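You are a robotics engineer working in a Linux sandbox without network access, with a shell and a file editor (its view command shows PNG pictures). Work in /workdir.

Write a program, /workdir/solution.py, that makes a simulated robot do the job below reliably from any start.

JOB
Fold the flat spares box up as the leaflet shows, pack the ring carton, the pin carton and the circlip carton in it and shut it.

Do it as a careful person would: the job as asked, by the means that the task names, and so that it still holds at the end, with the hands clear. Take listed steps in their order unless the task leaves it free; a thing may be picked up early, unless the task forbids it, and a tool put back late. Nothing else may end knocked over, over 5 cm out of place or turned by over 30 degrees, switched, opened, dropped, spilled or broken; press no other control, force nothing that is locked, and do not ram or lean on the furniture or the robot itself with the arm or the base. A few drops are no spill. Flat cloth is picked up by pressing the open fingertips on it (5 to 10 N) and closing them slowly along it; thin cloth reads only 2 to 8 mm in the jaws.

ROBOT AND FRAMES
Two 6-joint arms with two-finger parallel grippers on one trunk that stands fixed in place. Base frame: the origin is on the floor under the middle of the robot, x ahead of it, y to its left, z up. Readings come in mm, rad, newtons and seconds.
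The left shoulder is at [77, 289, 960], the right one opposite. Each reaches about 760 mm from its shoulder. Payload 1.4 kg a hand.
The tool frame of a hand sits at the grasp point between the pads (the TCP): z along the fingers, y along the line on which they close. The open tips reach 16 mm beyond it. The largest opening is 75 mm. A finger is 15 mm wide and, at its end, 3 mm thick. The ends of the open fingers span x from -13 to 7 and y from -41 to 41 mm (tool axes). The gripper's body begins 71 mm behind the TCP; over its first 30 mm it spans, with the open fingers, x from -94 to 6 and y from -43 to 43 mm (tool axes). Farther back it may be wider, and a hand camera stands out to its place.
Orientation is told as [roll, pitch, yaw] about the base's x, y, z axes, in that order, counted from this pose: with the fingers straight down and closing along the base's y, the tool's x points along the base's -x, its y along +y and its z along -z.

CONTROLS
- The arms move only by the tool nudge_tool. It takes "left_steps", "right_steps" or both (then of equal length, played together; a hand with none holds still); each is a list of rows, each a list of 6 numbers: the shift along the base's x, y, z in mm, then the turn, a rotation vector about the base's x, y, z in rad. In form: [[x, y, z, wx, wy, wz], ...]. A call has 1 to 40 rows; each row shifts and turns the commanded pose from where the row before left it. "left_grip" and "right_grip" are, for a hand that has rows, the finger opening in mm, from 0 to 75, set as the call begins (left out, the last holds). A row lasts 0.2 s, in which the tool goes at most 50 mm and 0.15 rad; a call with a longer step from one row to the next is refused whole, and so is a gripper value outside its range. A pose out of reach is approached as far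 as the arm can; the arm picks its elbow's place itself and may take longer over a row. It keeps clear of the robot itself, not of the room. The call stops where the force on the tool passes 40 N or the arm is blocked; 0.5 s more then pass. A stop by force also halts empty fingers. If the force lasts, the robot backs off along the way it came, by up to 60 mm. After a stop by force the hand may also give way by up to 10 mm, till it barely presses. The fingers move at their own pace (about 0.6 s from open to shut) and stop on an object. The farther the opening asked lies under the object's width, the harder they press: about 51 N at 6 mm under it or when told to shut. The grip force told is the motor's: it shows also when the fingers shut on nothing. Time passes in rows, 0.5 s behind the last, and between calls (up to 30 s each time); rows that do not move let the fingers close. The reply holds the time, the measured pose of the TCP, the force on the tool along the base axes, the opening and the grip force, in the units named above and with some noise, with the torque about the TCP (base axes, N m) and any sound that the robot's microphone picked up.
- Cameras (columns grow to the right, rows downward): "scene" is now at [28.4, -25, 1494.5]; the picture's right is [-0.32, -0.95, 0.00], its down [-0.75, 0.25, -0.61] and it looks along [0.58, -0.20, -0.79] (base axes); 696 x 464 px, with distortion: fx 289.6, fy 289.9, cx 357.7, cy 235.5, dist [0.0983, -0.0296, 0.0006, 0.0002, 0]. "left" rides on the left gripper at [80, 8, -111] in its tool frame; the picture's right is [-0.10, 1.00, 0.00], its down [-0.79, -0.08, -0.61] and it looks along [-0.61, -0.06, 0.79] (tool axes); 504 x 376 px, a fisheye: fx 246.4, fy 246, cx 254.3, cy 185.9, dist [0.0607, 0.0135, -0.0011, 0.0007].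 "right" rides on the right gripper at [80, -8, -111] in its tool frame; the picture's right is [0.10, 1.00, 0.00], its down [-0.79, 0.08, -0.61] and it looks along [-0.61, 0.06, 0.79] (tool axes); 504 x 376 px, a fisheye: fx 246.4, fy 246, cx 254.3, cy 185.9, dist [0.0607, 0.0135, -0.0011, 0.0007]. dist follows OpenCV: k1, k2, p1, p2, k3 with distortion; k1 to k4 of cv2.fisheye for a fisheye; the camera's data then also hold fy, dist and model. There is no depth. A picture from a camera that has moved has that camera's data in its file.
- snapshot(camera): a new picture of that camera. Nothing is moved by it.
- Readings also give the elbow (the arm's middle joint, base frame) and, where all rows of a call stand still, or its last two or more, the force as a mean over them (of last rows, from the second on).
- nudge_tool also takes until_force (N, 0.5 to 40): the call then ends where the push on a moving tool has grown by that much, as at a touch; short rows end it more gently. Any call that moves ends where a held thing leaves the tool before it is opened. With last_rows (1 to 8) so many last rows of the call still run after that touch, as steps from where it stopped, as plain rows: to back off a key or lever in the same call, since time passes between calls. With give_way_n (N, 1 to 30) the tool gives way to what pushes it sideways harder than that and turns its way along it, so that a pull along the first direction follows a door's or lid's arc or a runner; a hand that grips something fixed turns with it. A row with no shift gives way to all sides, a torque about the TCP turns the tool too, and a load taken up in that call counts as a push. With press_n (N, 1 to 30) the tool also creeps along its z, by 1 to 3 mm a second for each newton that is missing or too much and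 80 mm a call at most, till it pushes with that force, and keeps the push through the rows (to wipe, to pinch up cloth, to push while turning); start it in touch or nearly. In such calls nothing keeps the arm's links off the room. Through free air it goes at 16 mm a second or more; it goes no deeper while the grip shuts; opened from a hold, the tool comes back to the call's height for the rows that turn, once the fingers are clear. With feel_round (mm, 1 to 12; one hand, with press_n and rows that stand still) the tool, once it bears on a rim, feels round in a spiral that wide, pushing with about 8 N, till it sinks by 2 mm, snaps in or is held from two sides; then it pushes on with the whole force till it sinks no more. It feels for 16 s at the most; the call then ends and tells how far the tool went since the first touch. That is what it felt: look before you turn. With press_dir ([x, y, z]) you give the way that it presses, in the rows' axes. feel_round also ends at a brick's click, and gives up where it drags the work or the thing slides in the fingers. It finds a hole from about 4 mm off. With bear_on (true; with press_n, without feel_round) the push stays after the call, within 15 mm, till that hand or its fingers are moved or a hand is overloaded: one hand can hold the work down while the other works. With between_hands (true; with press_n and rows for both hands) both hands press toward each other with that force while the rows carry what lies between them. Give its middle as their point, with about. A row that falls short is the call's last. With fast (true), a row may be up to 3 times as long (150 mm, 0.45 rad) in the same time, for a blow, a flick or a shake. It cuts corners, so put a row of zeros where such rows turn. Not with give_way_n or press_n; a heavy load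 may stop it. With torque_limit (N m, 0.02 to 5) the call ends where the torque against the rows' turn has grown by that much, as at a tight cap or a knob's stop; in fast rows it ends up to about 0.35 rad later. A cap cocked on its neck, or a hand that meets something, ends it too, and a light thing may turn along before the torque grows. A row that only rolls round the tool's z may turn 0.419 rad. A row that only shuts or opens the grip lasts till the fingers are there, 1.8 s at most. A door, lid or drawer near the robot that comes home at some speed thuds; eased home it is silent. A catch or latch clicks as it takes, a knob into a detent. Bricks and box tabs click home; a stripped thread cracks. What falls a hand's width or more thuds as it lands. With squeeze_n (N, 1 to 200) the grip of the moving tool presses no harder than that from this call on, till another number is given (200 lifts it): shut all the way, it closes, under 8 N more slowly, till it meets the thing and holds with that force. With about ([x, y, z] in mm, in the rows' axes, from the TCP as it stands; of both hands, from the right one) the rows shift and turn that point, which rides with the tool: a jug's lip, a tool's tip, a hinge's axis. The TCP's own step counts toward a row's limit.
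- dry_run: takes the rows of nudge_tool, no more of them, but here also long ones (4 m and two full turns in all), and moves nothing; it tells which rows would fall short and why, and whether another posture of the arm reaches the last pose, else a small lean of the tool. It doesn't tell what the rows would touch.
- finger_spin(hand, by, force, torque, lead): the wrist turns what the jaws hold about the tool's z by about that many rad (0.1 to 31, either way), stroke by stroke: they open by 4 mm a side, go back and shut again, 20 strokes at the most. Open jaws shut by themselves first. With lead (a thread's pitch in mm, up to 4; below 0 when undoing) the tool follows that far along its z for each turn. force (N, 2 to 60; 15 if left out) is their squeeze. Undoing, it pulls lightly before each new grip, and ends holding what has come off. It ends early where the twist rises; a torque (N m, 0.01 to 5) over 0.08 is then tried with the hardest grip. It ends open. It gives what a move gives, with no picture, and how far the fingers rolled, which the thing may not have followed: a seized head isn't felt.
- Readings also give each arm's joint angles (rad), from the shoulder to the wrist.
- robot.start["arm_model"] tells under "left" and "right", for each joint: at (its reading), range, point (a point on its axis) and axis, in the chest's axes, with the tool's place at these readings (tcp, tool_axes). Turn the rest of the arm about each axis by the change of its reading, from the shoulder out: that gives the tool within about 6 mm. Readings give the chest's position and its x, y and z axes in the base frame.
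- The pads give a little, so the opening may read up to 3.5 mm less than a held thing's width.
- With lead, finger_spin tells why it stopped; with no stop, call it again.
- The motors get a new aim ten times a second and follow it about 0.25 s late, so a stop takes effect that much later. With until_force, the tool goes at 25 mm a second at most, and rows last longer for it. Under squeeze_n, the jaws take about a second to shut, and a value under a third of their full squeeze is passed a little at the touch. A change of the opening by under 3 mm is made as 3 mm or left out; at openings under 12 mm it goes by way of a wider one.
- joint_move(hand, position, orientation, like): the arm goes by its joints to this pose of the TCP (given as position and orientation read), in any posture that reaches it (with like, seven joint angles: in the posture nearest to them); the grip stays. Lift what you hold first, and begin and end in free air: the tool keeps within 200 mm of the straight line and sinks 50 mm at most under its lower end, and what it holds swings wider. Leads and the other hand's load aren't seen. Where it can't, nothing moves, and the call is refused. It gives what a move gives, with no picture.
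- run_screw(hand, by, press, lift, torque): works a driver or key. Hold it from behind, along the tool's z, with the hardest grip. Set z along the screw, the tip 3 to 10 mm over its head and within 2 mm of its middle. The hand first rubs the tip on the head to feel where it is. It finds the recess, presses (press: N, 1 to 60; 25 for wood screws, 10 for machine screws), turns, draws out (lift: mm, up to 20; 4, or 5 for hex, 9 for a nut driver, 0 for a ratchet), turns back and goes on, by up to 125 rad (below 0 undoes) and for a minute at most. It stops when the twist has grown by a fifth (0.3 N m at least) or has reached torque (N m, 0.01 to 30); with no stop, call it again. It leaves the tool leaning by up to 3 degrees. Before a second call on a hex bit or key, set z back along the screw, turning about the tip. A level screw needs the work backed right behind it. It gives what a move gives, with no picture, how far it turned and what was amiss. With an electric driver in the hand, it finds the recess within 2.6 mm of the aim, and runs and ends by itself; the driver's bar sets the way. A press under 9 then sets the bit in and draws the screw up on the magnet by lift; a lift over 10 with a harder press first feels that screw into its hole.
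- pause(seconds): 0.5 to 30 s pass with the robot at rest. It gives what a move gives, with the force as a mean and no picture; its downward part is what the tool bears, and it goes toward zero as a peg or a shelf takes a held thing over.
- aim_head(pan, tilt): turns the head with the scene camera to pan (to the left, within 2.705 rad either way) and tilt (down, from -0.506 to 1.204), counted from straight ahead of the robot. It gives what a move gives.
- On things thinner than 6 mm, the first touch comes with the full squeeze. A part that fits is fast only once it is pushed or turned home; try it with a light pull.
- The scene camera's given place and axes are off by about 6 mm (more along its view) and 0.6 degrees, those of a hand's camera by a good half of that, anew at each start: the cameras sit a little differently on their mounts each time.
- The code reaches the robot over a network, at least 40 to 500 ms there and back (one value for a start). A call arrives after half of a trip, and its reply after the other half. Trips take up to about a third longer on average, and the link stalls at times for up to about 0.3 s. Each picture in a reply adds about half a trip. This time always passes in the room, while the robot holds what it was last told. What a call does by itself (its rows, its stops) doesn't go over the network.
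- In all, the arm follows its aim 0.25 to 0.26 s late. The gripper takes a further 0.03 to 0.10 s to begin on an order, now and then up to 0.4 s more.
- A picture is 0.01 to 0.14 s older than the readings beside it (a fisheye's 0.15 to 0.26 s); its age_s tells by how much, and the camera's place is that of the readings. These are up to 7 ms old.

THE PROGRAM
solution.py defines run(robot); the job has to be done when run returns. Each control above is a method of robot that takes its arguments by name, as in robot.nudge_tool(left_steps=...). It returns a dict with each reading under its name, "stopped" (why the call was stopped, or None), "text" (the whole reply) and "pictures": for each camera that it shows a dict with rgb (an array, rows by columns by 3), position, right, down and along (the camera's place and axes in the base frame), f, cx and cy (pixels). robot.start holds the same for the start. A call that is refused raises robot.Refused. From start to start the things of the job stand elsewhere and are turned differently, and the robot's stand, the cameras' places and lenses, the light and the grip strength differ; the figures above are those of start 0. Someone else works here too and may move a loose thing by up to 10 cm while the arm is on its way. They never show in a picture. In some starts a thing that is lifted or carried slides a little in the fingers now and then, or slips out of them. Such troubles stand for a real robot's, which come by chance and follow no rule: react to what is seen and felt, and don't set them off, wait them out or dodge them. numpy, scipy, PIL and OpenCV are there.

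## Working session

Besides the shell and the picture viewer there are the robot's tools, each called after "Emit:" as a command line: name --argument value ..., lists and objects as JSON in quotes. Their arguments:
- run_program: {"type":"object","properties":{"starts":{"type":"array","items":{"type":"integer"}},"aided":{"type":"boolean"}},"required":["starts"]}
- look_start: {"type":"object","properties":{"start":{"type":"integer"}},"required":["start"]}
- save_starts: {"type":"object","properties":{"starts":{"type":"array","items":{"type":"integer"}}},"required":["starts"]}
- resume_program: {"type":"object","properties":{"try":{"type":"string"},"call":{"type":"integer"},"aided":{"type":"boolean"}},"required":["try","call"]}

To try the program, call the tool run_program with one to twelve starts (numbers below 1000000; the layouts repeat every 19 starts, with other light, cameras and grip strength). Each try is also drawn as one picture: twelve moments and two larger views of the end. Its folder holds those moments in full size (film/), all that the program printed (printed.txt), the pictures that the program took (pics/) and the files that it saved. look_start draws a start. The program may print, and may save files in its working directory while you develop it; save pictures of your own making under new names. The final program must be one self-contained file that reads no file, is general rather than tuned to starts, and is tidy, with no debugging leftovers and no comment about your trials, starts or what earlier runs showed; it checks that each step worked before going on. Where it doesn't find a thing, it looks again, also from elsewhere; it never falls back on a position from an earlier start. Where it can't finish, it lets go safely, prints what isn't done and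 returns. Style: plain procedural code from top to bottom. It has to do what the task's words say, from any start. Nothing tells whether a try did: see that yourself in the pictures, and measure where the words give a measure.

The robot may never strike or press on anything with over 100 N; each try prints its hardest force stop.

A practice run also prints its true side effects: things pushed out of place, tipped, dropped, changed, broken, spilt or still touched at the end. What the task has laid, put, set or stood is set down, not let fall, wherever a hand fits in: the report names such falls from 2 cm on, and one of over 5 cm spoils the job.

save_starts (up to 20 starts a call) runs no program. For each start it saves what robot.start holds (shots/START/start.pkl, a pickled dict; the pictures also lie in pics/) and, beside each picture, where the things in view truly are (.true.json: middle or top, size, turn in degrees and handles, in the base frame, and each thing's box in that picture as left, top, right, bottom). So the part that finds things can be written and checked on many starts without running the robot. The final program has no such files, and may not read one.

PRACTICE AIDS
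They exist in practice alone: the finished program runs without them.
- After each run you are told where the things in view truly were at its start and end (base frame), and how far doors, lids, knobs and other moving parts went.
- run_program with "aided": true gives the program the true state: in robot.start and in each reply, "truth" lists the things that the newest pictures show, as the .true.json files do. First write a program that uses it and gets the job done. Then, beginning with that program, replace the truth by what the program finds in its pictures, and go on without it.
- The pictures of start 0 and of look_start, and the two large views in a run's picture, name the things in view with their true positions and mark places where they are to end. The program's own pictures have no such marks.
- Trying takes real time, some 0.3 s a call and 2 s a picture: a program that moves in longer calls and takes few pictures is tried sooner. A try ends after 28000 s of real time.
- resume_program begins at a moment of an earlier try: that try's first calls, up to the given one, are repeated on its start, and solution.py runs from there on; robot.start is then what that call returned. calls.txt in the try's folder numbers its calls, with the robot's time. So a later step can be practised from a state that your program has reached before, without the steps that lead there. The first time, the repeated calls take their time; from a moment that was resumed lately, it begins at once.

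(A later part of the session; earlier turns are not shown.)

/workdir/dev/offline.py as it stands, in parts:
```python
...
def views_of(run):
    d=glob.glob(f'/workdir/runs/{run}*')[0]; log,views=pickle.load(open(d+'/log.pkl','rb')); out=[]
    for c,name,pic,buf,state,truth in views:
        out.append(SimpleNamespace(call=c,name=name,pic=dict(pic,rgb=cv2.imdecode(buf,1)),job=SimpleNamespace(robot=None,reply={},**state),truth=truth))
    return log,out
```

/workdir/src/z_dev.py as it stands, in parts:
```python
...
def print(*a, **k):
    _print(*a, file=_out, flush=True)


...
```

```bash
cd /workdir; cat src/i_fold.py src/i_pry.py
```

```text
# ---------------------------------------------------------------- bending creases

CREASE_MOMENT = 0.92  # N mm for each mm of crease, while it yields
KEPT_SHARE = 0.58     # of the angle at which a crease is held for some seconds


def crease_moment(name):
    panel = PANELS[INDEX[name]]
    on_crease = panel.corners[np.abs((panel.corners - panel.point[:2]) @ panel.way[:2]) < 0.1]
    return CREASE_MOMENT * np.linalg.norm(on_crease[0] - on_crease[-1])


def lever(name, spot):
    """Distance on the flat blank from a crease to a spot."""
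    panel = PANELS[INDEX[name]]
    return (spot - panel.point[:2]) @ panel.way[:2]


def crease_angle(poses, k):
    panel = PANELS[k]
    way = poses[panel.parent][1].T @ poses[k][1] @ panel.way
    return np.arctan2(way[2], way @ panel.way)


def push_along(job, plan, track, stride, most, stray):
    """Pushes a panel along a track, a stride (mm) at a time, and harder (by most N at most) while the finger trails.

    The track has points of the plan's tip, the forces there and the panel's normals. It ends where the finger
    is more than stray off the track. Returns the index reached and the last force.
    """
    fine = np.linspace(0, len(track.points) - 1, 400)
    points = between(track.points, fine)
    length = np.r_[0, np.cumsum(np.linalg.norm(np.diff(points, axis=0), axis=1))]
    at, extra, steer, stalls = 0, 0.0, np.zeros(3), 0
    for _ in range(int(length[-1] / stride) + 8):
        goal = min(np.searchsorted(length, length[at] + stride), len(fine) - 1)
        rows = np.linspace(fine[at], fine[goal], 5)[1:]
        forces = between(track.forces, rows) + extra * between(track.normals, rows) + steer
        rots = turn(between(getattr(track, "turns", 0 * track.points), rows)) @ plan.rot
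        through(job, plan.hand, between(track.points, rows), rots, plan.tip, forces, forces)
        here = tip_place(job, plan.hand, plan.tip)
        before, at = at, np.linalg.norm(points - here, axis=1).argmin()
        stalled = length[at] < length[before] + 1
        stalls = stalls + (stalled and (extra >= most or length[at] > length[-1] - 5))
        if np.linalg.norm(here - points[at]) > stray or length[at] > length[-1] - 1.5 or stalls > 1:
            break
        extra = np.clip(extra + 0.13 * (length[goal] - length[at] - 1) + 0.6 * stalled, -1, most)
        steer = np.clip(steer + track.steering * (points[at] - here), -2, 2)
    return fine[at], forces[-1]


def pad_foot(rots, inward):
    """For open fingers, the outer of which stands on the table: the tool's point at the foot of its pad."""
    sides = -np.sign(rots[:, :, 1] @ inward)
    points = np.einsum("nij,nkj->nki", rots, claw_points(WIDE, [1]) * np.stack([1 + 0 * sides, sides, 1 + 0 * sides], 1)[:, None])
    heights = points[..., 2] - points[..., 2].min(1, keepdims=True)
    rows = np.arange(len(rots))
    pick = np.where(heights <= 2.5, points @ inward, -np.inf).argmax(1)
    return np.einsum("nji,nj->ni", rots, points[rows, pick] - heights[rows, pick, None] * EZ)


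def lift_arc(job, lift, spot, shares):
    """The track of an edge's lower corner at shares of a lift, with the stages and the ways out."""
    rises = lift.rise * np.asarray(shares, float)
    angles = fold(job, lift.crease) + rises
    giving = np.minimum(rises / (12 * DEG), 1) + 0.25 * np.maximum(rises / (12 * DEG) - 1, 0) ** 0.7
    stages = [folded(job, {lift.crease: angle, **{name: fold(job, name) + most * give for name, most in lift.giving.items()}})
              for angle, give in zip(angles, giving)]
    points = np.array([place(poses[INDEX[lift.panel]], [*spot, -HALF_CARD]) for poses in stages])
    crease, pose = PANELS[INDEX[lift.crease]], stages[0][INDEX[lift.crease]]
    axis = pose[1] @ crease.axis
    normals = unit(np.cross(axis, points - place(pose, crease.point)))
    ways = np.cross(normals, axis)
    need = crease_moment(lift.crease) / lever(lift.crease, spot)
    bending = need * np.interp(rises, [0, 0.2, 0.6], [0, 1, 1.15])
    thrust = max(3.2 + 1.7 * need, 6.5) + 0.5 * min(job.variety, 2) + 0 * angles
    if points[0, 2] > table_height(job) + 3.5:
        thrust = np.interp(angles, [0.5, 1.1], [2.2 + 0.9 * need, 1.0 + 0.3 * need])
    return SimpleNamespace(stages=stages, points=points, ways=ways, normals=normals, steering=0.0, angles=angles,
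                           depth=np.clip(points[0, 2] - table_height(job), 0, 11),
                           forces=bending[:, None] * normals - thrust[:, None] * ways)


def plan_lift(job, lift):
    options = []
    for spot in lift.spots:
        arc = lift_arc(job, lift, spot, [0, 0, 0.35, 0.7, 1])
        stages, points, ways, forces = arc.stages, arc.points - arc.depth * EZ, arc.ways, arc.forces
        points[0], forces[0] = points[0] + 10 * ways[0] + 20 * EZ, 0
        # The hand is turned a little, so that the lowest corner of the pad meets the edge first.
        askew, lean = grid_points([0, 6, 13], np.arange(-45, 46, 9), [0])[:, :2].T
        choices = np.concatenate([tool_choices(heading_of(-ways[0]) + a * DEG * np.sign(b), [6, 9, 14], [b], [90, 270], False)
                                  for a, b in zip(askew, lean)])
        awkward = np.repeat(0.06 * np.abs(askew - 6), 6) + 2 * (1 + choices[:, 2, 2]) + 8 * np.abs(choices[:, 2, 1]) - 0.8
        tips = pad_foot(choices, -ways[0])
        rots = np.repeat(choices[:, None], len(points), 1)
        positions = points - np.einsum("nkij,nj->nki", rots, tips)
        for hand in HANDS:
            rated = path_costs(job, hand, positions, rots, WIDE, stages, forces, [lift.panel])
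            rated.costs += awkward[rated.keep]
            options += [SimpleNamespace(hand=hand, cost=rated.costs[i], balls=rated.balls[i], aimed=rated.aimed[i],
                                        rot=choices[rated.keep[i]], tip=tips[rated.keep[i]], at=spot,
                                        points=points[1:], forces=forces[1:]) for i in best_few(rated, 5)]
    return pair_up(job, options, lift.support, stages[1:])


def touch_down(job, hand, point, rot, tip):
    """Lowers a fingertip at a point of the table till it sinks no more. Returns whether it met anything."""
    through(job, hand, [point + up * EZ for up in (13, 8, 4, 1, -2)], rot, tip, rest=1)
    for depth in (6, 10, 14):
        before = tip_place(job, hand, tip)[2]
        through(job, hand, [point - (depth - 2) * EZ, point - depth * EZ], rot, tip)
        if before - tip_place(job, hand, tip)[2] < 1.0 and tip_place(job, hand, tip)[2] > point[2] - depth + 4:
            return True
    return False


def meet_edge(job, plan, arc):
    """Sets the outer fingertip down beside an edge and slides it home. Returns where it is, from the edge."""
    hand, rot, tip = plan.hand, plan.rot, plan.tip
    foot, out = arc.points[0] - arc.depth * EZ, unit(arc.ways[0] * [1, 1, 0])
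    if arc.depth > 10:
        through(job, hand, [foot + 8 * out + up * EZ for up in (14, 6, 2, 0)], rot, tip)
        on_table = False
    else:
        on_table = touch_down(job, hand, foot + 6 * out, rot, tip)
    here = tip_place(job, hand, tip)
    goal = np.r_[foot[:2], here[2] if on_table else max(here[2], foot[2] - 9)]
    share = np.minimum(np.arange(1, 9) / 5, 1)[:, None]
    forces = -2.5 * share * out
    if on_table:
        forces = between(np.array([-4 * EZ, -7 * out - 4.5 * EZ, arc.forces[0] - 1.5 * EZ]), [0, .3, .6, .8, 1, 1, 1.5, 2])
    through(job, hand, here + share * (goal - here), rot, tip, forces, forces)
    miss = tip_place(job, hand, tip) - arc.points[0]
    return miss - max(miss @ out - 2, 0) * out


def lift_edge(job, lift, plan):
    """Pushes the pad of an open finger against a low edge and carries it up by friction."""
    hand, rot, tip = plan.hand, plan.rot, plan.tip
    take_hold(job, plan)
    arc = lift_arc(job, lift, plan.at, [0])
    travel(job, hand, at_tip(arc.points[0] + 8 * unit(arc.ways[0] * [1, 1, 0]) + 20 * EZ, rot, tip), WIDE)
    glance(job, hand)
    arc = lift_arc(job, lift, plan.at, np.linspace(0, 1, 13))
    angles = arc.angles
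    arc.points = arc.points + meet_edge(job, plan, arc)
    reached, force = push_along(job, plan, arc, lift.stride * (1 if arc.depth < 3.5 else 1.5), 2.5,
                                6 + 0.7 * arc.depth)
    wait(job, 2)
    back = between(arc.points, reached * np.array([1, 0.9, 0.75, 0.6]))
    out = unit(arc.ways[0] * [1, 1, 0])
    leaving = [*back[:2], back[2] + 2 * out, back[3] + 9 * out, back[3] + 12 * out + 12 * EZ, back[3] + 12 * out + 28 * EZ]
    fading = np.outer([0.55, 0.25, 0, 0, 0, 0], force)
    through(job, hand, leaving, rot, tip, fading, fading, free=True)
    expect(job, lift.crease, max(angles[0], 0.6 * np.interp(reached, np.arange(13), angles) - 0.06), 14 * DEG)
    doubt(job, set(PANELS[INDEX[lift.panel]].line) - {INDEX[lift.crease]}, 2 * DEG)
    glance(job, hand)


def touch_positions(rots, points, edge_point, outward, push, depth):
    """Tool positions at which the finger (its points) reaches depth past a panel's edge and just touches it,
    and how far from its end it touches."""
    along = np.cross(outward, push)
    axis = rots[..., 2] - (rots[..., 2] @ along)[:, None] * along
    inward = np.where((axis @ push < 0)[:, None], unit(axis), -outward)
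    sideways = np.cross(along, -inward)
    cloud = turned(rots, points)
    deep, lead = np.einsum("cnj,cj->cn", cloud, inward), np.einsum("cnj,cj->cn", cloud, sideways)
    deepest = deep.max(1)
    counted = deep > deepest[:, None] - depth
    lead = np.where(counted, lead, -np.inf)
    near = np.exp((lead - lead.max(1, keepdims=True)) / 0.7)
    middle = (near * (cloud @ along)).sum(1) / near.sum(1)
    short = deepest - (near * deep).sum(1) / near.sum(1)
    return (edge_point + inward * (depth - deepest)[:, None] - sideways * (lead.max(1) + HALF_CARD)[:, None]
            - along * middle[:, None]), short


def stroke_stages(job, stroke, count):
    """The panels' poses at even steps of a stroke, and the size of its push at each."""
    angles = np.array([list(key.values()) for key in stroke.keys])
    length = np.r_[0, np.cumsum(np.abs(np.diff(angles, axis=0)).max(1) + 1e-6)]
    steps = np.linspace(0, length[-1], count)
    stages = [folded(job, {name: np.interp(s, length, angles[:, k]) for k, name in enumerate(stroke.keys[0])})
              for s in steps]
    return stages, np.interp(steps, length, stroke.pushes)


def stroke_path(job, stroke, spot, rots, points, stages, sizes):
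    """Tool positions and forces (candidate, stage) of a push on a panel."""
    positions, forces, shorts = [], [], []
    for poses, size in zip(stages, sizes):
        origin, axes = poses[INDEX[stroke.panel]]
        outward, push = axes @ stroke.outward, axes[:, 2]
        position, short = touch_positions(rots, points, place((origin, axes), [*spot, 0]), outward, push, stroke.depth)
        low = position[:, 2] + turned(rots, points[points[:, 2] == 16])[..., 2].min(1) - table_height(job)
        positions.append(position + np.maximum(4 - low, 0)[:, None] * EZ)
        slant = -(rots[..., 2] @ push) / np.maximum(-(rots[..., 2] @ outward) - 0.15, 0.01)
        forces.append(size * (push - np.clip(slant + 0.3, 0, stroke.thrust)[:, None] * outward))
        shorts.append(short)
    return np.stack(positions, 1), np.stack(forces, 1), np.stack(shorts, 1)


def entry_shift(stroke, stages, rots):
    """From where the finger first touches to where it waits, clear of the panel."""
    push = stages[0][INDEX[stroke.panel]][1][:, 2]
    across = push - (rots[..., 2] @ push)[..., None] * rots[..., 2]
    return -9 * unit(across * [1, 1, 0])


def plan_stroke(job, stroke):
    stages, sizes = stroke_stages(job, stroke, 5)
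    normals = np.array([poses[INDEX[stroke.panel]][1][:, 2] for poses in stages])
    choices = tool_choices(heading_of(normals.sum(0)), np.arange(-42, 43, 14), np.arange(-42, 43, 14), np.arange(0, 360, 30))
    points = claw_points(0)[::3]
    options = []
    for spot in stroke.spots:
        contacts = np.array([place(poses[INDEX[stroke.panel]], [*spot, 0]) for poses in stages])
        for hand in HANDS:
            near = choices[motor_joints(job, hand, contacts[2] - choices @ TIP, choices)[1] > -0.15]
            if len(near) == 0:
                continue
            positions, forces, shorts = stroke_path(job, stroke, spot, near, points, stages, sizes)
            waiting = positions[:, :1] + entry_shift(stroke, stages, near)[:, None] + 25 * EZ
            rated = path_costs(job, hand, np.concatenate([waiting, positions], 1),
                               np.repeat(near[:, None], len(stages) + 1, 1), 0, stages[:1] + stages,
                               np.concatenate([0 * waiting, forces], 1), [stroke.panel], FINGER_SIDE != 0)
            near, positions, forces = near[rated.keep], positions[rated.keep], forces[rated.keep]
            reach = np.linalg.norm(positions + (near @ TIP)[:, None] - contacts, axis=-1)
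            rated.costs += (1.5 * (1 + near[:, 2, 2]) + 0.12 * ((reach / stroke.depth - 1) ** 2).sum(1)
                            + 2 * np.maximum(-(near[:, :, 2] @ normals[:2].T) - 0.85, 0).sum(1)
                            + stroke.by_tip * (shorts[rated.keep, :2].mean(1) / stroke.depth
                                               + 3.3 * np.maximum(-(near[:, :, 2] @ normals[0]) - 0.25, 0)))
            options += [SimpleNamespace(hand=hand, cost=rated.costs[i], balls=rated.balls[i], aimed=rated.aimed[i],
                                        rot=near[i], tip=np.zeros(3), at=spot, points=contacts, forces=forces[i])
                        for i in best_few(rated, 6)]
    return pair_up(job, options, stroke.support, stages)


def play_stroke(job, stroke, plan):
    """Pushes a panel round with the shut fingers, holds it till the crease has set, and lets it come back."""
    hand, rot = plan.hand, plan.rot
    take_hold(job, plan)
    for last in (False, True):
        stages, sizes = stroke_stages(job, stroke, 20)
        positions, forces, _ = (a[0] for a in stroke_path(job, stroke, plan.at, rot[None], claw_points(0), stages, sizes))
        waiting = positions[0] + entry_shift(stroke, stages, rot)
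        if not last:
            travel(job, hand, (waiting + 25 * EZ, rot), 0)
            glance(job, hand)
    normals = np.array([poses[INDEX[stroke.panel]][1][:, 2] for poses in stages])
    forces *= np.minimum(np.arange(1, len(stages) + 1) / 3, 1)[:, None]
    through(job, hand, [waiting + 22 * EZ, waiting + 12 * EZ, waiting + 4 * EZ, waiting, positions[0]], rot, plan.tip)
    track = SimpleNamespace(points=positions, forces=forces, normals=normals, steering=0.08)
    reached, force = push_along(job, plan, track, stroke.stride, stroke.extra, 14)
    wait(job, 4)
    back = np.linspace(reached, stroke.back * reached, 10)[1:]
    fading = (force @ between(normals, reached)) * np.linspace(0.7, -0.3, len(back)).clip(0)
    points = between(positions, back) + np.outer(np.linspace(0, stroke.rise, len(back)), EZ)
    leaving = points[-1] - 5 * between(normals, back[-1]) * [1, 1, 0]
    fading = np.vstack([fading[:, None] * between(normals, back), np.zeros((3, 3))])
    through(job, hand, [*points, leaving, leaving + 12 * EZ, leaving + 26 * EZ], rot, plan.tip, fading, fading, free=True)
    held = np.interp(reached, np.arange(len(stages)), [crease_angle(poses, INDEX[stroke.panel]) for poses in stages])
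    expect(job, stroke.panel, max(fold(job, stroke.panel), KEPT_SHARE * held), 18 * DEG)
    doubt(job, PANELS[INDEX[stroke.panel]].line[:-1], 7 * DEG)
    doubt(job, [k for k, panel in enumerate(PANELS) if panel.parent == INDEX[stroke.panel]], 10 * DEG)
    glance(job, hand)


# ---------------------------------------------------------------- prying a flat edge off the table

PRY_FORCE, PRY_GAP = 22.0, 6.5


def pry_rots(job, move, level, tilts):
    """Rotations of a hand that tilts about the crease, from the one at which both fingertips are down."""
    return turn(np.outer(tilts, box_pose(job.x)[1] @ PANELS[INDEX[move.crease]].axis)) @ level


def pry_tips(job, move, rot, opening):
    """The fingertip that stands on the blank, and the one beyond its edge."""
    out = np.sign(rot[:, 1] @ box_pose(job.x)[1] @ PANELS[INDEX[move.crease]].way) * EY * opening / 2
    return lowest_point(rot) * [1, 0, 1] - out, lowest_point(rot) * [1, 0, 1] + out


def bearing_down(rots, point, shares):
    """Forces and moments with which shares of the prying force bear down at a point of the tool."""
    forces = np.outer(shares, -PRY_FORCE * EZ)
    return np.hstack([forces, np.cross(rots @ (point - TIP), forces)])


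def plan_pry(job, move):
    best, way, stages = NO_PLAN, PANELS[INDEX[move.crease]].way, [present_panels(job)] * 4
    for lean, twist, k in grid_points(np.arange(-40, 41, 8), [90, 270], range(len(move.spots))):
        rot = tool_choices(box_heading(job, -way) + 4 * DEG * np.sign(lean), [0], [lean], [twist], False)[0]
        spot, inner = move.spots[int(k)], pry_tips(job, move, rot, WIDE)[0]
        rots = np.array([pry_rots(job, move, rot, [-0.04, -0.04, top / 2, top]) for top in move.tops])
        pivot = in_box(job, [*spot, HALF_CARD] + (PRY_GAP - WIDE) * way)
        pushes = np.array([bearing_down(some, inner, [0, 1, 1, 1]) for some in rots])
        for hand in HANDS:
            rated = path_costs(job, hand, pivot + np.outer([25, 0, 0, 0], EZ) - rots @ inner, rots, WIDE, stages, pushes,
                               [move.panel])
            totals = (rated.costs + 2 * (move.tops[0] - move.tops[rated.keep]) + 3.4 * (lean != 0) + 3 * (1 + rot[2, 2])
                      + 0.3 * (k > 0) + retry_cost(job, hand, spot, rot))
            if totals.min(initial=99) < best.total:
                best = SimpleNamespace(hand=hand, total=totals.min(), rot=rot, at=spot,
                                       top=move.tops[rated.keep[totals.argmin()]])
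    return best


def pry_edge(job, move, plan):
    """With one fingertip pressed on the blank, takes an edge with the other and tilts the hand."""
    hand, arm, width = plan.hand, job.arms[plan.hand], lever(move.crease, plan.at)
    if arm.holds is not None:
        stand_off(job, hand)
    park(job, OTHER[hand])
    inner, outer = pry_tips(job, move, plan.rot, WIDE)
    rot = pry_rots(job, move, plan.rot, [-HALF_CARD * 2 / WIDE])[0]
    foot = [*plan.at, -HALF_CARD] + PRY_GAP * PANELS[INDEX[move.crease]].way
    travel(job, hand, at_tip(in_box(job, foot) + 20 * EZ, rot, outer), WIDE)
    glance(job, hand)
    through(job, hand, in_box(job, foot) + np.outer([14, 9, 5, 2, 0, 0, 0, 0, 0, 0], EZ), rot, outer,
            bearing_down(rot, (inner + outer) / 2, [0, 0, 0, 0, 0.05, 0.15, 0.3, 0.5, 0.75, 1]), rest=1)
    level, pivot = tool_pose(job, hand)[1], tip_place(job, hand, inner)
    through(job, hand, [pivot] * 2, level, inner, bearing_down(level, 0.85 * inner + 0.15 * outer, [1, 1]))
    arm.gripping = True
    send(job, {hand: arm.aim[None]}, {hand: width + 2}, rest=9, squeeze_n=move.squeeze)
    tilts = 1.04 * plan.top * np.clip(np.arange(-1, 22) / (plan.top / 0.09 + 1), 0, 1)
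    span = max(arm.opening - width, 0)
    openings = span * np.cos(tilts) + np.sqrt(width ** 2 - (span * np.sin(tilts)) ** 2)
    rots = pry_rots(job, move, level, tilts)
    points = [pivot + rot @ (inner - pry_tips(job, move, plan.rot, opening)[0]) for rot, opening in zip(rots, openings)]
    follow(job, {hand: (points - rots @ inner, rots)}, {hand: width + 1}, surge=60, squeeze_n=move.squeeze + 1,
           pushes={hand: bearing_down(rots, inner, np.full(len(rots), 1.1))})
    send(job, {hand: np.linspace(arm.aim, arm.q, 5)[1:]}, {hand: WIDE}, squeeze_n=200)
    stand_off(job, hand, 40)
    expect(job, move.crease, 0.5 * plan.top, 14 * DEG)
    loosen(job, 3)
    glance(job, hand)
```

```bash
cd /workdir; grep -v '^$' runs/113_start98/out.txt | sed -n '/--- lock_front/,$p' | head -50 | cut -c1-200; cat dev/common.py; cat dev/offline.py; cat dev/pic.py; cat dev/relook.py
```

```text
--- lock_front at call 311, clock 666
 311 >> roll inner: r 2.2/3.3 at -12 z [ 50.  -0. -87.] hold [ 0. 40.] [ 19. -65. -74.] var 0.0 1s
 317 r 35/82 box 460 172 y14 (-9 +3 +0)
       pushed 0% 0.9 N  fr 41 rim 10
 329 !! the inner wall was not caught  fr -0 rim 63 in 22
 337 A 256/259 box 458 173 y13 (-8 +2 +0) s- 75/89MISS
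 337 >> lift inner: r 0.6/2.4 at [   0. -171.] z [ 71.  -0. -70.] hold [ 0. 40.] [ 30. -70. -65.] var 0.0 1s
 341 r 94/99 box 458 172 y13 (-8 +3 +1) s- 75/89MISS fr 18 rim 42/45 in 15/9
       pushed 87% 3.0 N 
 353 r 83/91 box 458 172 y13 (-7 +1 +1) s- 75/89MISS in 14/7
 353 >> lift inner: r 1.1/2.3 at [ -15. -171.] z [ 71.  -0. -70.] hold [ 0. 40.] [0. 0. 0.] var 0.5 1s
 355 r 93/99 box 458 172 y13 (-8 +1 +0) s- 75/89MISS in 14/8
       pushed 87% 2.5 N 
 367 r 91/97 box 458 172 y13 (-8 +1 +1) s- 75/89MISS in 14/7
 367 >> slide l at [-96.7  30.   24. ] from [450. 173.  14.] to [395. 150.  -8.]
 371 l 85/102 box 458 172 y13 (-7 +2 +0) s- 75/91MISS in 14/7
 379 l 100/110 box 408 148 y-9 (-10 +5 +1) s- 78 fr 13/20 in 14/7
 379 >> lift inner: r 0.6/2.9 at [  15. -171.] z [ 59.   2. -80.] hold [ 0. 40.] [ 36. -57. -74.] var 1.0 8s
 383 r 89/94 box 408 146 y-9 (-10 +5 +0)
       pushed 100% 1.9 N  fr 19
 396 r 84/90 box 408 146 y-9 (-9 +2 +1)
 396 >> slide l at [104.3  30.   24. ] from [399. 148.  -8.] to [470.  75.  30.]
 400 l 94/98 box 408 146 y-9 (-9 +2 -0) in 15/9
 408 l 96/102 box 485 74 y29 (-6 +1 +1) s+ 79/75 fr 14/20 in 15/9
 408 >> lift inner: r 1.0/3.3 at [ -15. -171.] z [ 59.   2. -80.] hold [64.  0.] [-20. -56. -80.] var 1.5 26s
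 412 r 72/84 box 485 74 y29 (-6 +3 +1) in 15/9
       pushed 100% 1.9 N  fr 19
 425 r 91/96 box 485 74 y29 (-7 +2 +1)
 425 >> slide l at [-101.9    0.    24. ] from [478.  76.  30.] to [410. 135. -15.]
 429 l 94/103 box 485 74 y29 (-7 +1 +1)
 437 l 89/100 box 418 132 y-16 (-5 +1 +0)
 437 >> lift inner: r 1.6/3.6 at [   0. -171.] z [ 32.  12. -94.] hold [ 0. 40.] [ 29. -52. -80.] var 2.0 37s
 441 r 65/71 box 418 132 y-16 (-4 +1 +0)
       pushed 99% 1.9 N 
 454 r 67/75 box 418 132 y-16 (-7 +2 +0)
 454 >> lift inner: r 2.6/4.1 at [   0. -171.] z [ 18.  22. -96.] hold [ 0. 40.] [ 29. -52. -80.] var 2.5 26s
 459 r 68/76 box 417 132 y-16 (-6 +2 +0)
       pushed 100% 1.9 N 
 472 r 61/70 box 417 132 y-16 (-7 +2 +0) in 15/8
 472 >> lift inner: r 1.9/4.7 at [  15. -171.] z [ 60.   6. -80.] hold [ 0. 40.] [ 42. -53. -74.] var 3.0 24s
 477 r 93/95 box 417 132 y-16 (-6 +1 -0) in 15/8
       pushed 99% 1.9 N 
 490 r 84/93 box 417 132 y-16 (-7 +1 +0) in 15/8
 490 >> slide l at [-102.5   30.    24. ] from [410. 133. -16.] to [455. 120.  22.]
 494 l 111/115 box 416 133 y-16 (-5 +0 +1) in 15/8
 502 l 114/119 box 462 118 y22 (-6 +2 +0) fr 14/18
 502 >> lift inner: r 2.1/3.8 at [ -15. -171.] z [ 59.   8. -80.] hold [-32.  40.] [ 10. -75. -65.] var 3.5 41s
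 506 r 74/82 box 462 118 y22 (-6 +4 +1) in 15/9
       pushed 100% 1.9 N  s+ 76 fr 20
 519 r 86/97 box 462 118 y22 (-7 +3 +0) in 14/7
def tipbox(job,h,T=TIP): return local(box_pose(job.x),tip_place(job,h,T))
def tr(name): return DEV.truth.get(TRUE_NAMES[SHORT.index(name)],{}).get('now',np.nan)
def tb():
    b=DEV.truth.get('flat spares box'); return b['centre']+[b['yaw'],b['tilt']] if b else [0]*5
def cheat(job):
    for n,k in zip(TRUE_NAMES,PANELS[1:]):
        t=DEV.truth.get(n,{}).get('now')
        if t is not None: expect(job,k.name,t*DEG,1*DEG)
def trs(job=None):
    s=''
    for i,k in enumerate(SHORT):
        t=tr(k); e=job.x[FOLDS][i]/DEG if job else t
        if abs(t-DEV.shown.get(k,0))>2.5 or abs(t-e)>6: s+=' %s %.0f'%(k,t)+('/%.0f'%e if abs(t-e)>2.5 else '')+('MISS' if abs(t-e)>12 else ''); DEV.shown[k]=t
    return s+(' TILT %.0f'%tb()[4] if tb()[4]>1 else '')
DEV.shown={}; DEV.cheat=True; DEV.extra=True; DEV.verbose=False
def snap(job,*names):
    for n in names: take_picture(job,n)
def note(job,hand,tag=''):
    b=tb(); print('%4d %s %s box %.0f %.0f y%.0f (%+.0f %+.0f %+.0f)'%(DEV.calls,hand[0],tag,b[0],b[1],b[3],job.x[0]-b[0],job.x[1]-b[1],wrap(job.x[5]-b[3]*DEG)/DEG)+trs(job))
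_glance=glance; _look_again=look_again; _read=read_creases; _fit_share=fit_share
def fit_share(views):
    DEV.share=' '.join('%d/%d'%(v.fit.shown,v.fit.sought) for v in views); return _fit_share(views)
def glance(job,hand):
    try: return _glance(job,hand)
    finally: note(job,hand,DEV.share)
def look_again(job):
    try: return _look_again(job)
    finally: note(job,'A',DEV.share)
_find_plan=find_plan
def find_plan(job,move):
    t=time.process_time(); name=move.planner.__name__[5:]+' '+getattr(move,'panel',getattr(move,'name',''))
    try: p=_find_plan(job,move)
    finally: t=time.process_time()-t
    B=box_pose(job.x)[1]
    print('%4d >> %s: %s %.1f/%.1f at %s z %s hold %s %s var %.1f %.0fs'%(DEV.calls,name,p.hand[0],getattr(p,'cost',0),p.total,np.round(getattr(p,'at',getattr(p,'slot',0))),(B.T@p.rot[:,2]*100).round(),getattr(p,'spot',[0,0])[:2],(B.T@getattr(p,'hold_rot',B)[:,2]*100).round(),job.variety,t))
    return p
_slide_box=slide_box
def slide_box(job,piece):
    print('%4d >> slide %s at %s from %s to %s'%(DEV.calls,piece.hand[0],piece.spot,(piece.route[0]/[1,1,DEG]).round(),(piece.route[-1]/[1,1,DEG]).round())); _slide_box(job,piece)
_try_move=try_move
def try_move(job,move,attempt):
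    ckpt(job,'%d'%DEV.calls,DEV.step,True); _try_move(job,move,attempt)
def _failed(self,*a):
    Exception.__init__(self,*a); print('%4d !! %s'%(DEV.calls,a[0]),trs())
Failed.__init__=_failed
_lean_on=lean_on
def lean_on(job,plan,point,force,rows=5):
    _lean_on(job,plan,point,force,rows)
    if DEV.verbose: print('       lean',np.array(point,float),force,'at',box_tip(job,plan),trs())
_push_along=push_along
def push_along(job,plan,track,*a):
    r=_push_along(job,plan,track,*a); print('       pushed %.0f%% %.1f N'%(100*r[0]/(len(track.points)-1),np.linalg.norm(r[1])),trs()); return r
DEV_STEPS=[(f.__name__,f) for _,f in STEPS]

def DEVSHOW(job,move,plan,tag):
    arm=job.arms[plan.hand]; way=PANELS[INDEX[move.crease]].way; i,o=pry_tips(job,move,plan.rot,arm.opening); i,o=tipbox(job,plan.hand,i),tipbox(job,plan.hand,o)
    _print('%s%s[w%.1f g%.0f z%.0f I%.0f,%.1f O%.0f,%.1f t%.0f]'%('\n      ' if tag=='press' else '',tag,arm.opening,job.reply[plan.hand+'_grip_force'],job.reply[plan.hand+'_wrist_force'][2],way@i,i[2],way@o,o[2],tr(SHORT[INDEX[move.crease]-1])),end=' ',file=_out,flush=True)
"""loads the built solution without running it; make(start) gives a job at the true layout"""
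import sys,pickle,json,glob,os
os.chdir('/tmp'); src=open('/workdir/solution.py').read(); exec(compile(src,'solution.py','exec')); print=_print
def make(s):
    st=pickle.load(open(f'/workdir/shots/{s}/start.pkl','rb')); job=new_job(SimpleNamespace(start=st))
    T={}
    for f in glob.glob(f'/workdir/shots/{s}/**/*.true.json',recursive=True):
        for t in json.load(open(f))['things']: T[t['name']]=t
    b=T['flat spares box']; job.x[[0,1,5]]=*b['centre'][:2],b['yaw']*DEG
    view=_new_view(job,'scene',st['pictures']['scene']); find_leaflet(job,view)
    job.table=(np.array([-500.,-1000]),10.,np.ones((200,200),np.float32))
    job.cartons={k[:-7]:(np.array(t['centre']),spin(2,t['yaw']*DEG)) for k,t in T.items() if 'carton' in k}
    for h in HANDS: job.arms[h].q=solve_joints(h,*park_pose(h))[0]
    return job
def load(run,label):
    d=glob.glob(f'/workdir/runs/{run}*')[0]; n,state,_=pickle.load(open(f'{d}/ckpt_{label}.pkl','rb'))
    state.setdefault('tried',[])
    return SimpleNamespace(robot=None,reply={},**state)
def views_of(run):
    d=glob.glob(f'/workdir/runs/{run}*')[0]; log,views=pickle.load(open(d+'/log.pkl','rb')); out=[]
    for c,name,pic,buf,state,truth in views:
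        out.append(SimpleNamespace(call=c,name=name,pic=dict(pic,rgb=cv2.imdecode(buf,1)),job=SimpleNamespace(robot=None,reply={},**state),truth=truth))
    return log,out
"""pic.py RUN CALL...: the views taken at these calls with the model's edges drawn in"""
exec(open('/workdir/dev/offline.py').read())
log,V=views_of(sys.argv[1]); out=[]
for c in map(int,sys.argv[2:]):
    v=min(V,key=lambda v:abs(v.call-c)); view=_new_view(v.job,v.name,v.pic); im=np.ascontiguousarray(v.pic['rgb'][...,::-1])
    e=visible_edges(view,view.camera,present_panels(v.job))
    im=cv2.resize(im,None,fx=1.4,fy=1.4)
    for p in e.pixels: cv2.circle(im,tuple(((p+.5)*1.4).astype(int)),1,(0,255,0),-1)
    cv2.putText(im,'%d %s'%(v.call,v.name),(5,20),0,0.6,(0,0,255),2)
    out.append(cv2.resize(im,(705,526)) if v.name=='scene' else im[:526,:705])
out+=[out[0]*0]*(len(out)%2)
cv2.imwrite('/workdir/pic.png',np.vstack([np.hstack(out[i:i+2]) for i in range(0,len(out),2)]))
"""relook.py RUN FIRSTCALL CKPT: runs look_again offline on recorded views"""
exec(open('/workdir/dev/offline.py').read())
import time
log,V=views_of(sys.argv[1]); V=[v for v in V if v.call>=int(sys.argv[2])]
job=V[0].job; job.before=load(sys.argv[1],sys.argv[3]).x[FOLDS].copy()
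print('before',(job.before/DEG).round(),'\nnow',(job.x[FOLDS]/DEG).round(),[(v.call,v.name) for v in V])
it=iter(V)
def take_view(job,name):
    v=next(it); return _new_view(job,v.name,v.pic)
def aim_head(job,pan): pass
def loosen0(*a): pass
t=time.process_time(); _look_again(job); print((job.x[FOLDS]/DEG).round(),job.x[[0,1]],job.x[5]/DEG,time.process_time()-t)
```

```bash
cd /workdir; cat src/z_dev.py; grep -v '^$' runs/113_start93/out.txt | sed -n '/--- raise_sides/,/--- raise_front/p' | cut -c1-170
```

```text
# ---------------------------------------------------------------- DEV HARNESS
import pickle, copy, base64, time, traceback
np.set_printoptions(precision=1, suppress=True, linewidth=200)
DEV = SimpleNamespace(calls=0, log=[], truth={}, views=[], moved=True, step='')


_out = open('out.txt', 'w')
_print = print


def print(*a, **k):
    _print(*a, file=_out, flush=True)


class Proxy:
    def __init__(self, robot):
        self._r = robot
        self.start = robot.start
        self.Refused = robot.Refused

    def __getattr__(self, name):
        f = getattr(self._r, name)

        def call(**kw):
            DEV.calls += 1
            r = f(**kw)
            if name == 'snapshot' and DEV.moved:
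                DEV.truth = {}
            DEV.moved = name != 'snapshot'
            for t in r.get('truth', []) or []:
                DEV.truth[t['name'].replace('flat spares box ', '')] = t
            DEV.log.append((DEV.calls, name, kw, {k: v for k, v in r.items() if k != 'pictures'}))
            if name != 'snapshot':
                extra = [l for l in r['text'].split('\n') if not l.startswith(('clock', 'left_', 'right_', 'chest', 'head pan', 'left joints', 'right joints', 'stops so far'))]
                if extra:
                    print('   [%d]' % DEV.calls, ' | '.join(extra)[:260])
            return r
        return call


TRUE_NAMES = ['left side', 'left front ear', 'left back ear', 'right side', 'right front ear', 'right back ear', 'front wall', 'wall top', 'inner wall', 'back wall', 'lid', 'lid flap', 'left lid wing', 'right lid wing']
SHORT = ['s-', 'fe-', 'be-', 's+', 'fe+', 'be+', 'fr', 'rim', 'in', 'bk', 'lid', 'flp', 'w-', 'w+']


def frozen(job):
    return {k: copy.deepcopy(v) for k, v in vars(job).items() if k not in ('robot', 'reply')}


_new_view = new_view


def new_view(job, name, picture):
    ok, buf = cv2.imencode('.png', picture['rgb'])
    DEV.views.append((DEV.calls, name, {k: v for k, v in picture.items() if k != 'rgb'}, buf, frozen(job), dict(DEV.truth)))
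    return _new_view(job, name, picture)


def ckpt(job, label, step=None, quiet=False):
    pickle.dump((DEV.calls, frozen(job), step or label), open('ckpt_%s.pkl' % label, 'wb'))
    if not quiet: print('--- %s at call %d, clock %.0f' % (label, DEV.calls, job.reply.get('clock', 0)))


def dev_job(robot):
    robot = Proxy(robot)
    if RESUME is None:
        return new_job(robot), None
    label, blob = RESUME
    DEV.calls, state, step = pickle.loads(base64.b64decode(blob))
    label = label or step
    [vars(a).setdefault('asked', 75.0) for a in state['arms'].values()]
    state.setdefault('before', state['x'][FOLDS].copy())
    state.setdefault('footing', cv2.convexHull(np.array([[200,-190],[400,-180],[630,0],[630,400],[250,150]],np.float32)))
    return SimpleNamespace(robot=robot, reply=robot.start, **state), label


def run(robot):
    job, label = dev_job(robot)
    try:
        for name, step in DEV_STEPS:
            if label is not None and name != label:
                continue
            label = None
            ckpt(job, name)
            DEV.step = name
            step(job)
        ckpt(job, 'end')
        let_go(job)
    except Exception:
        print(''.join(l for l in traceback.format_exc(limit=-4).splitlines(True) if l.startswith('  File') or not l.startswith(' ')))
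        ckpt(job, 'fail')
    finally:
        pickle.dump((DEV.log, DEV.views), open('log.pkl', 'wb'))
--- raise_sides at call 29, clock 57
  29 >> pry side-: l 0.0/0.0 at [-145.    0.] z [   0.   -0. -100.] hold [0, 0] [ -0.   0. 100.] var 0.0 0s
  31 l 69/72 box 427 135 y36 (-2 -1 -0)
  42 l 69/70 box 424 133 y36 (-2 -2 -0) s- 26
  42 >> lift side-: r 0.1/0.7 at [-145.    0.] z [  9.  17. -98.] hold [32. 20.] [-42. -24. -88.] var 0.0 1s
  46 r 70/71 box 424 133 y36 (-1 -1 -1)
       pushed 98% 4.7 N  s- 94
  60 r 63/63 box 424 133 y36 (-2 -1 -0) s- 54/50
  60 >> stroke side-: r 0.1/0.3 at [-145.    0.] z [  0.  24. -97.] hold [32. 20.] [0. 0. 0.] var 0.0 2s
  62 r 53/53 box 424 133 y36 (-2 -1 -0)
       pushed 98% 3.1 N  s- 134
  72 r 60/73 box 424 133 y36 (-3 -1 -0) s- 77 be- -0/88MISS
  72 >> pry side+: l 0.0/1.0 at [145.   0.] z [   0.   -0. -100.] hold [0, 0] [ -0.  -0. 100.] var 0.0 0s
  76 l 73/74 box 424 133 y36 (-2 -1 -1)
  87 l 95/99 box 423 133 y36 (-3 -2 -0) be- -0/88MISS s+ 12/15
  87 >> lift side+: l 0.3/1.3 at [145.   0.] z [ -5. -46. -89.] hold [-64. -40.] [ 13.  29. -95.] var 0.0 1s
  92 l 74/75 box 423 133 y36 (-3 -2 -1) be- -0/88MISS
       pushed 99% 3.8 N  s+ 79
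 105 l 69/80 box 421 133 y37 (-3 -2 -0) be- -0/89MISS s+ 45
 105 >> stroke side+: l 0.2/0.6 at [145. -45.] z [  0. -47. -88.] hold [-64. -40.] [0. 0. 0.] var 0.0 1s
 107 l 81/81 box 421 133 y37 (-2 -2 -0) be- -0/89MISS
       pushed 100% 3.5 N  s+ 134
 118 l 76/76 box 421 133 y37 (-3 -2 -0) be- -0/89MISS s+ 78/74
--- fold_ears at call 118, clock 243
 118 >> stroke front ear-: r 0.8/1.2 at [-141. -114.] z [ 52.   0. -86.] hold [ 32. -20.] [   0.   -0. -100.] var 0.0 1s
 124 r 63/67 box 420 133 y37 (-2 -1 -0) be- -0/89MISS
       pushed 100% 1.1 N  s- 71 fe- 126
 137 r 55/55 box 420 133 y37 (-3 -2 -0) fe- 74 be- -0/89MISS
 137 >> slide l at [-103.2  -30.    24. ] from [417. 131.  37.] to [410.  90. -15.]
 141 l 73/83 box 420 133 y37 (-5 -2 +0) be- -0/89MISS
 149 l 84/88 box 413 94 y-15 (-3 +0 +0) s- 78/75 be- -0/89MISS
 149 >> stroke front ear+: r 1.7/2.2 at [ 141. -114.] z [-19.  43. -88.] hold [-32.  20.] [ -7. -24. -97.] var 0.0 7s
 153 r 93/97 box 413 94 y-15 (-3 +2 -1) be- -0/89MISS
       pushed 100% 0.8 N  s+ 70 fe+ 134
 166 r 96/105 box 413 94 y-15 (-4 -0 -0) be- -0/89MISS fe+ 79/85
 166 >> slide l at [-102.9  -30.    24. ] from [409.  94. -15.] to [410. 105.   0.]
 170 l 69/81 box 413 94 y-15 (-4 -0 -0) be- -0/90MISS fe+ 79/85
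 178 l 79/83 box 409 100 y-2 (-3 +2 +1) be- -0/90MISS
 178 >> stroke back ear+: l 2.3/2.8 at [141. 114.] z [ -5. -69. -72.] hold [-32. -20.] [ 13.  15. -98.] var 0.0 4s
 183 l 63/72 box 409 100 y-2 (-3 -1 +0) be- -0/86MISS
       pushed 100% 0.7 N  be+ 137
 196 l 78/91 box 409 100 y-2 (-4 +1 +0) be- -0/86MISS be+ 80
 196 >> stroke side+: l 0.2/0.2 at [145.  30.] z [  0. -24. -97.] hold [-32. -20.] [0. 0. 0.] var 0.0 1s
 198 l 53/57 box 409 100 y-2 (-3 +0 +0) be- -0/86MISS
       pushed 100% 1.5 N  s+ 92
 205 l 52/58 box 409 100 y-2 (-4 +1 +0) be- -0/86MISS s+ 78
--- raise_front at call 205, clock 450
```

```bash
cd /workdir; grep -v '^$' runs/113_start98/out.txt | sed -n '/--- raise_front/,/--- lock_front/p' | cut -c1-200; python3 dev/pic.py 113_start98 315 316 317 311; python3 - <<'E'
exec(open('/workdir/dev/offline.py').read())
log,V=views_of('113_start98')
for c,n,kw,r in log:
    if 311<=c<=330:
        print(c,n,kw.get('camera',''),len(kw.get('right_steps',[])),len(kw.get('left_steps',[])),r.get('stopped'),np.round(r.get('right_position',0)),np.round(r.get('right_wrist_force',0)),np.round(r.get('left_position',0)))
E
```

```text
--- raise_front at call 239, clock 521
 239 >> slide l at [-103.2  -30.    24. ] from [466. 111.  14.] to [455. 180.  15.]
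 245 l 82/84 box 473 108 y14 (-8 +3 +0) be+ 77/69
 255 l 86/89 box 460 175 y14 (-8 +3 +0) s- 78/74
 255 >> pry inner: l 0.0/2.2 at [ -15. -171.] z [  -0.   -0. -100.] hold [0, 0] [  0.   0. 100.] var 0.0 4s
 257 l 81/90 box 460 175 y14 (-8 +2 +0)
 268 l 84/92 box 460 173 y14 (-9 +1 +0) rim 3
 268 >> pry inner: l 0.0/2.3 at [ -15. -171.] z [  -0.   -0. -100.] hold [0, 0] [  0.   0. 100.] var 0.5 0s
 270 l 79/88 box 460 173 y14 (-9 +2 +0)
 281 l 87/95 box 460 173 y14 (-9 +1 +0) rim 5
 281 >> lift inner: r 0.9/2.3 at [ -15. -171.] z [ 47.   9. -88.] hold [-32.  40.] [  7. -59. -80.] var 1.0 1s
 285 r 72/74 box 460 173 y14 (-9 +4 +0)
       pushed 99% 2.5 N  s- 75 fe- 82 s+ 75 fe+ 82 fr 66 rim 16 in 8
 303 !! the box does not look as it should  fe- 76 fe+ 76 fr 34 rim 8 in 1
 303 r 51/75 box 460 173 y14 (-9 +4 +0) fr 34/42
 311 A 256/257 box 459 173 y14 (-7 +2 +0)
--- lock_front at call 311, clock 666
311 snapshot right 0 0 None 0 0 0
312 nudge_tool  0 17 None [ 306. -384. 1040.] [ 5. -0.  2.] [446. 219. 782.]
313 nudge_tool  0 11 None [ 306. -384. 1040.] [ 4. -0.  2.] [444. 218. 759.]
314 nudge_tool  20 0 None [488. -18. 829.] [-6. -5.  0.] [444. 218. 758.]
315 snapshot right 0 0 None 0 0 0
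316 snapshot left 0 0 None 0 0 0
317 snapshot scene 0 0 None 0 0 0
318 nudge_tool  6 0 None [483. -11. 804.] [ -7. -11.   2.] [444. 218. 759.]
319 nudge_tool  4 4 None [481.  -1. 815.] [-3. -7.  2.] [444. 218. 759.]
320 nudge_tool  3 3 None [487.  -6. 828.] [-2.  1. -4.] [444. 218. 759.]
321 nudge_tool  5 5 None [463.  83. 818.] [ -7. -10.   3.] [444. 218. 759.]
322 pause  0 0 None [462.  85. 819.] [ -7. -12.   2.] [444. 218. 759.]
323 nudge_tool  4 4 None [465.  63. 790.] [ -1. -10.   6.] [444. 218. 759.]
324 nudge_tool  3 3 None [463.  52. 774.] [ -1. -10.   6.] [443. 219. 758.]
325 nudge_tool  6 6 None [464.  51. 773.] [ -4. -10.   5.] [443. 219. 758.]
326 nudge_tool  8 0 None [466.  50. 773.] [-1. -8.  6.] [443. 219. 758.]
327 nudge_tool  9 0 None [467.  69. 765.] [ 1. -8.  8.] [443. 219. 758.]
328 nudge_tool  8 0 None [468.  64. 766.] [7. 1. 2.] [443. 219. 758.]
329 nudge_tool  3 0 None [462.  88. 771.] [6. 1. 3.] [443. 219. 758.]
330 nudge_tool  6 0 None [451.  84. 830.] [ 0. -0. -3.] [443. 219. 758.]
```

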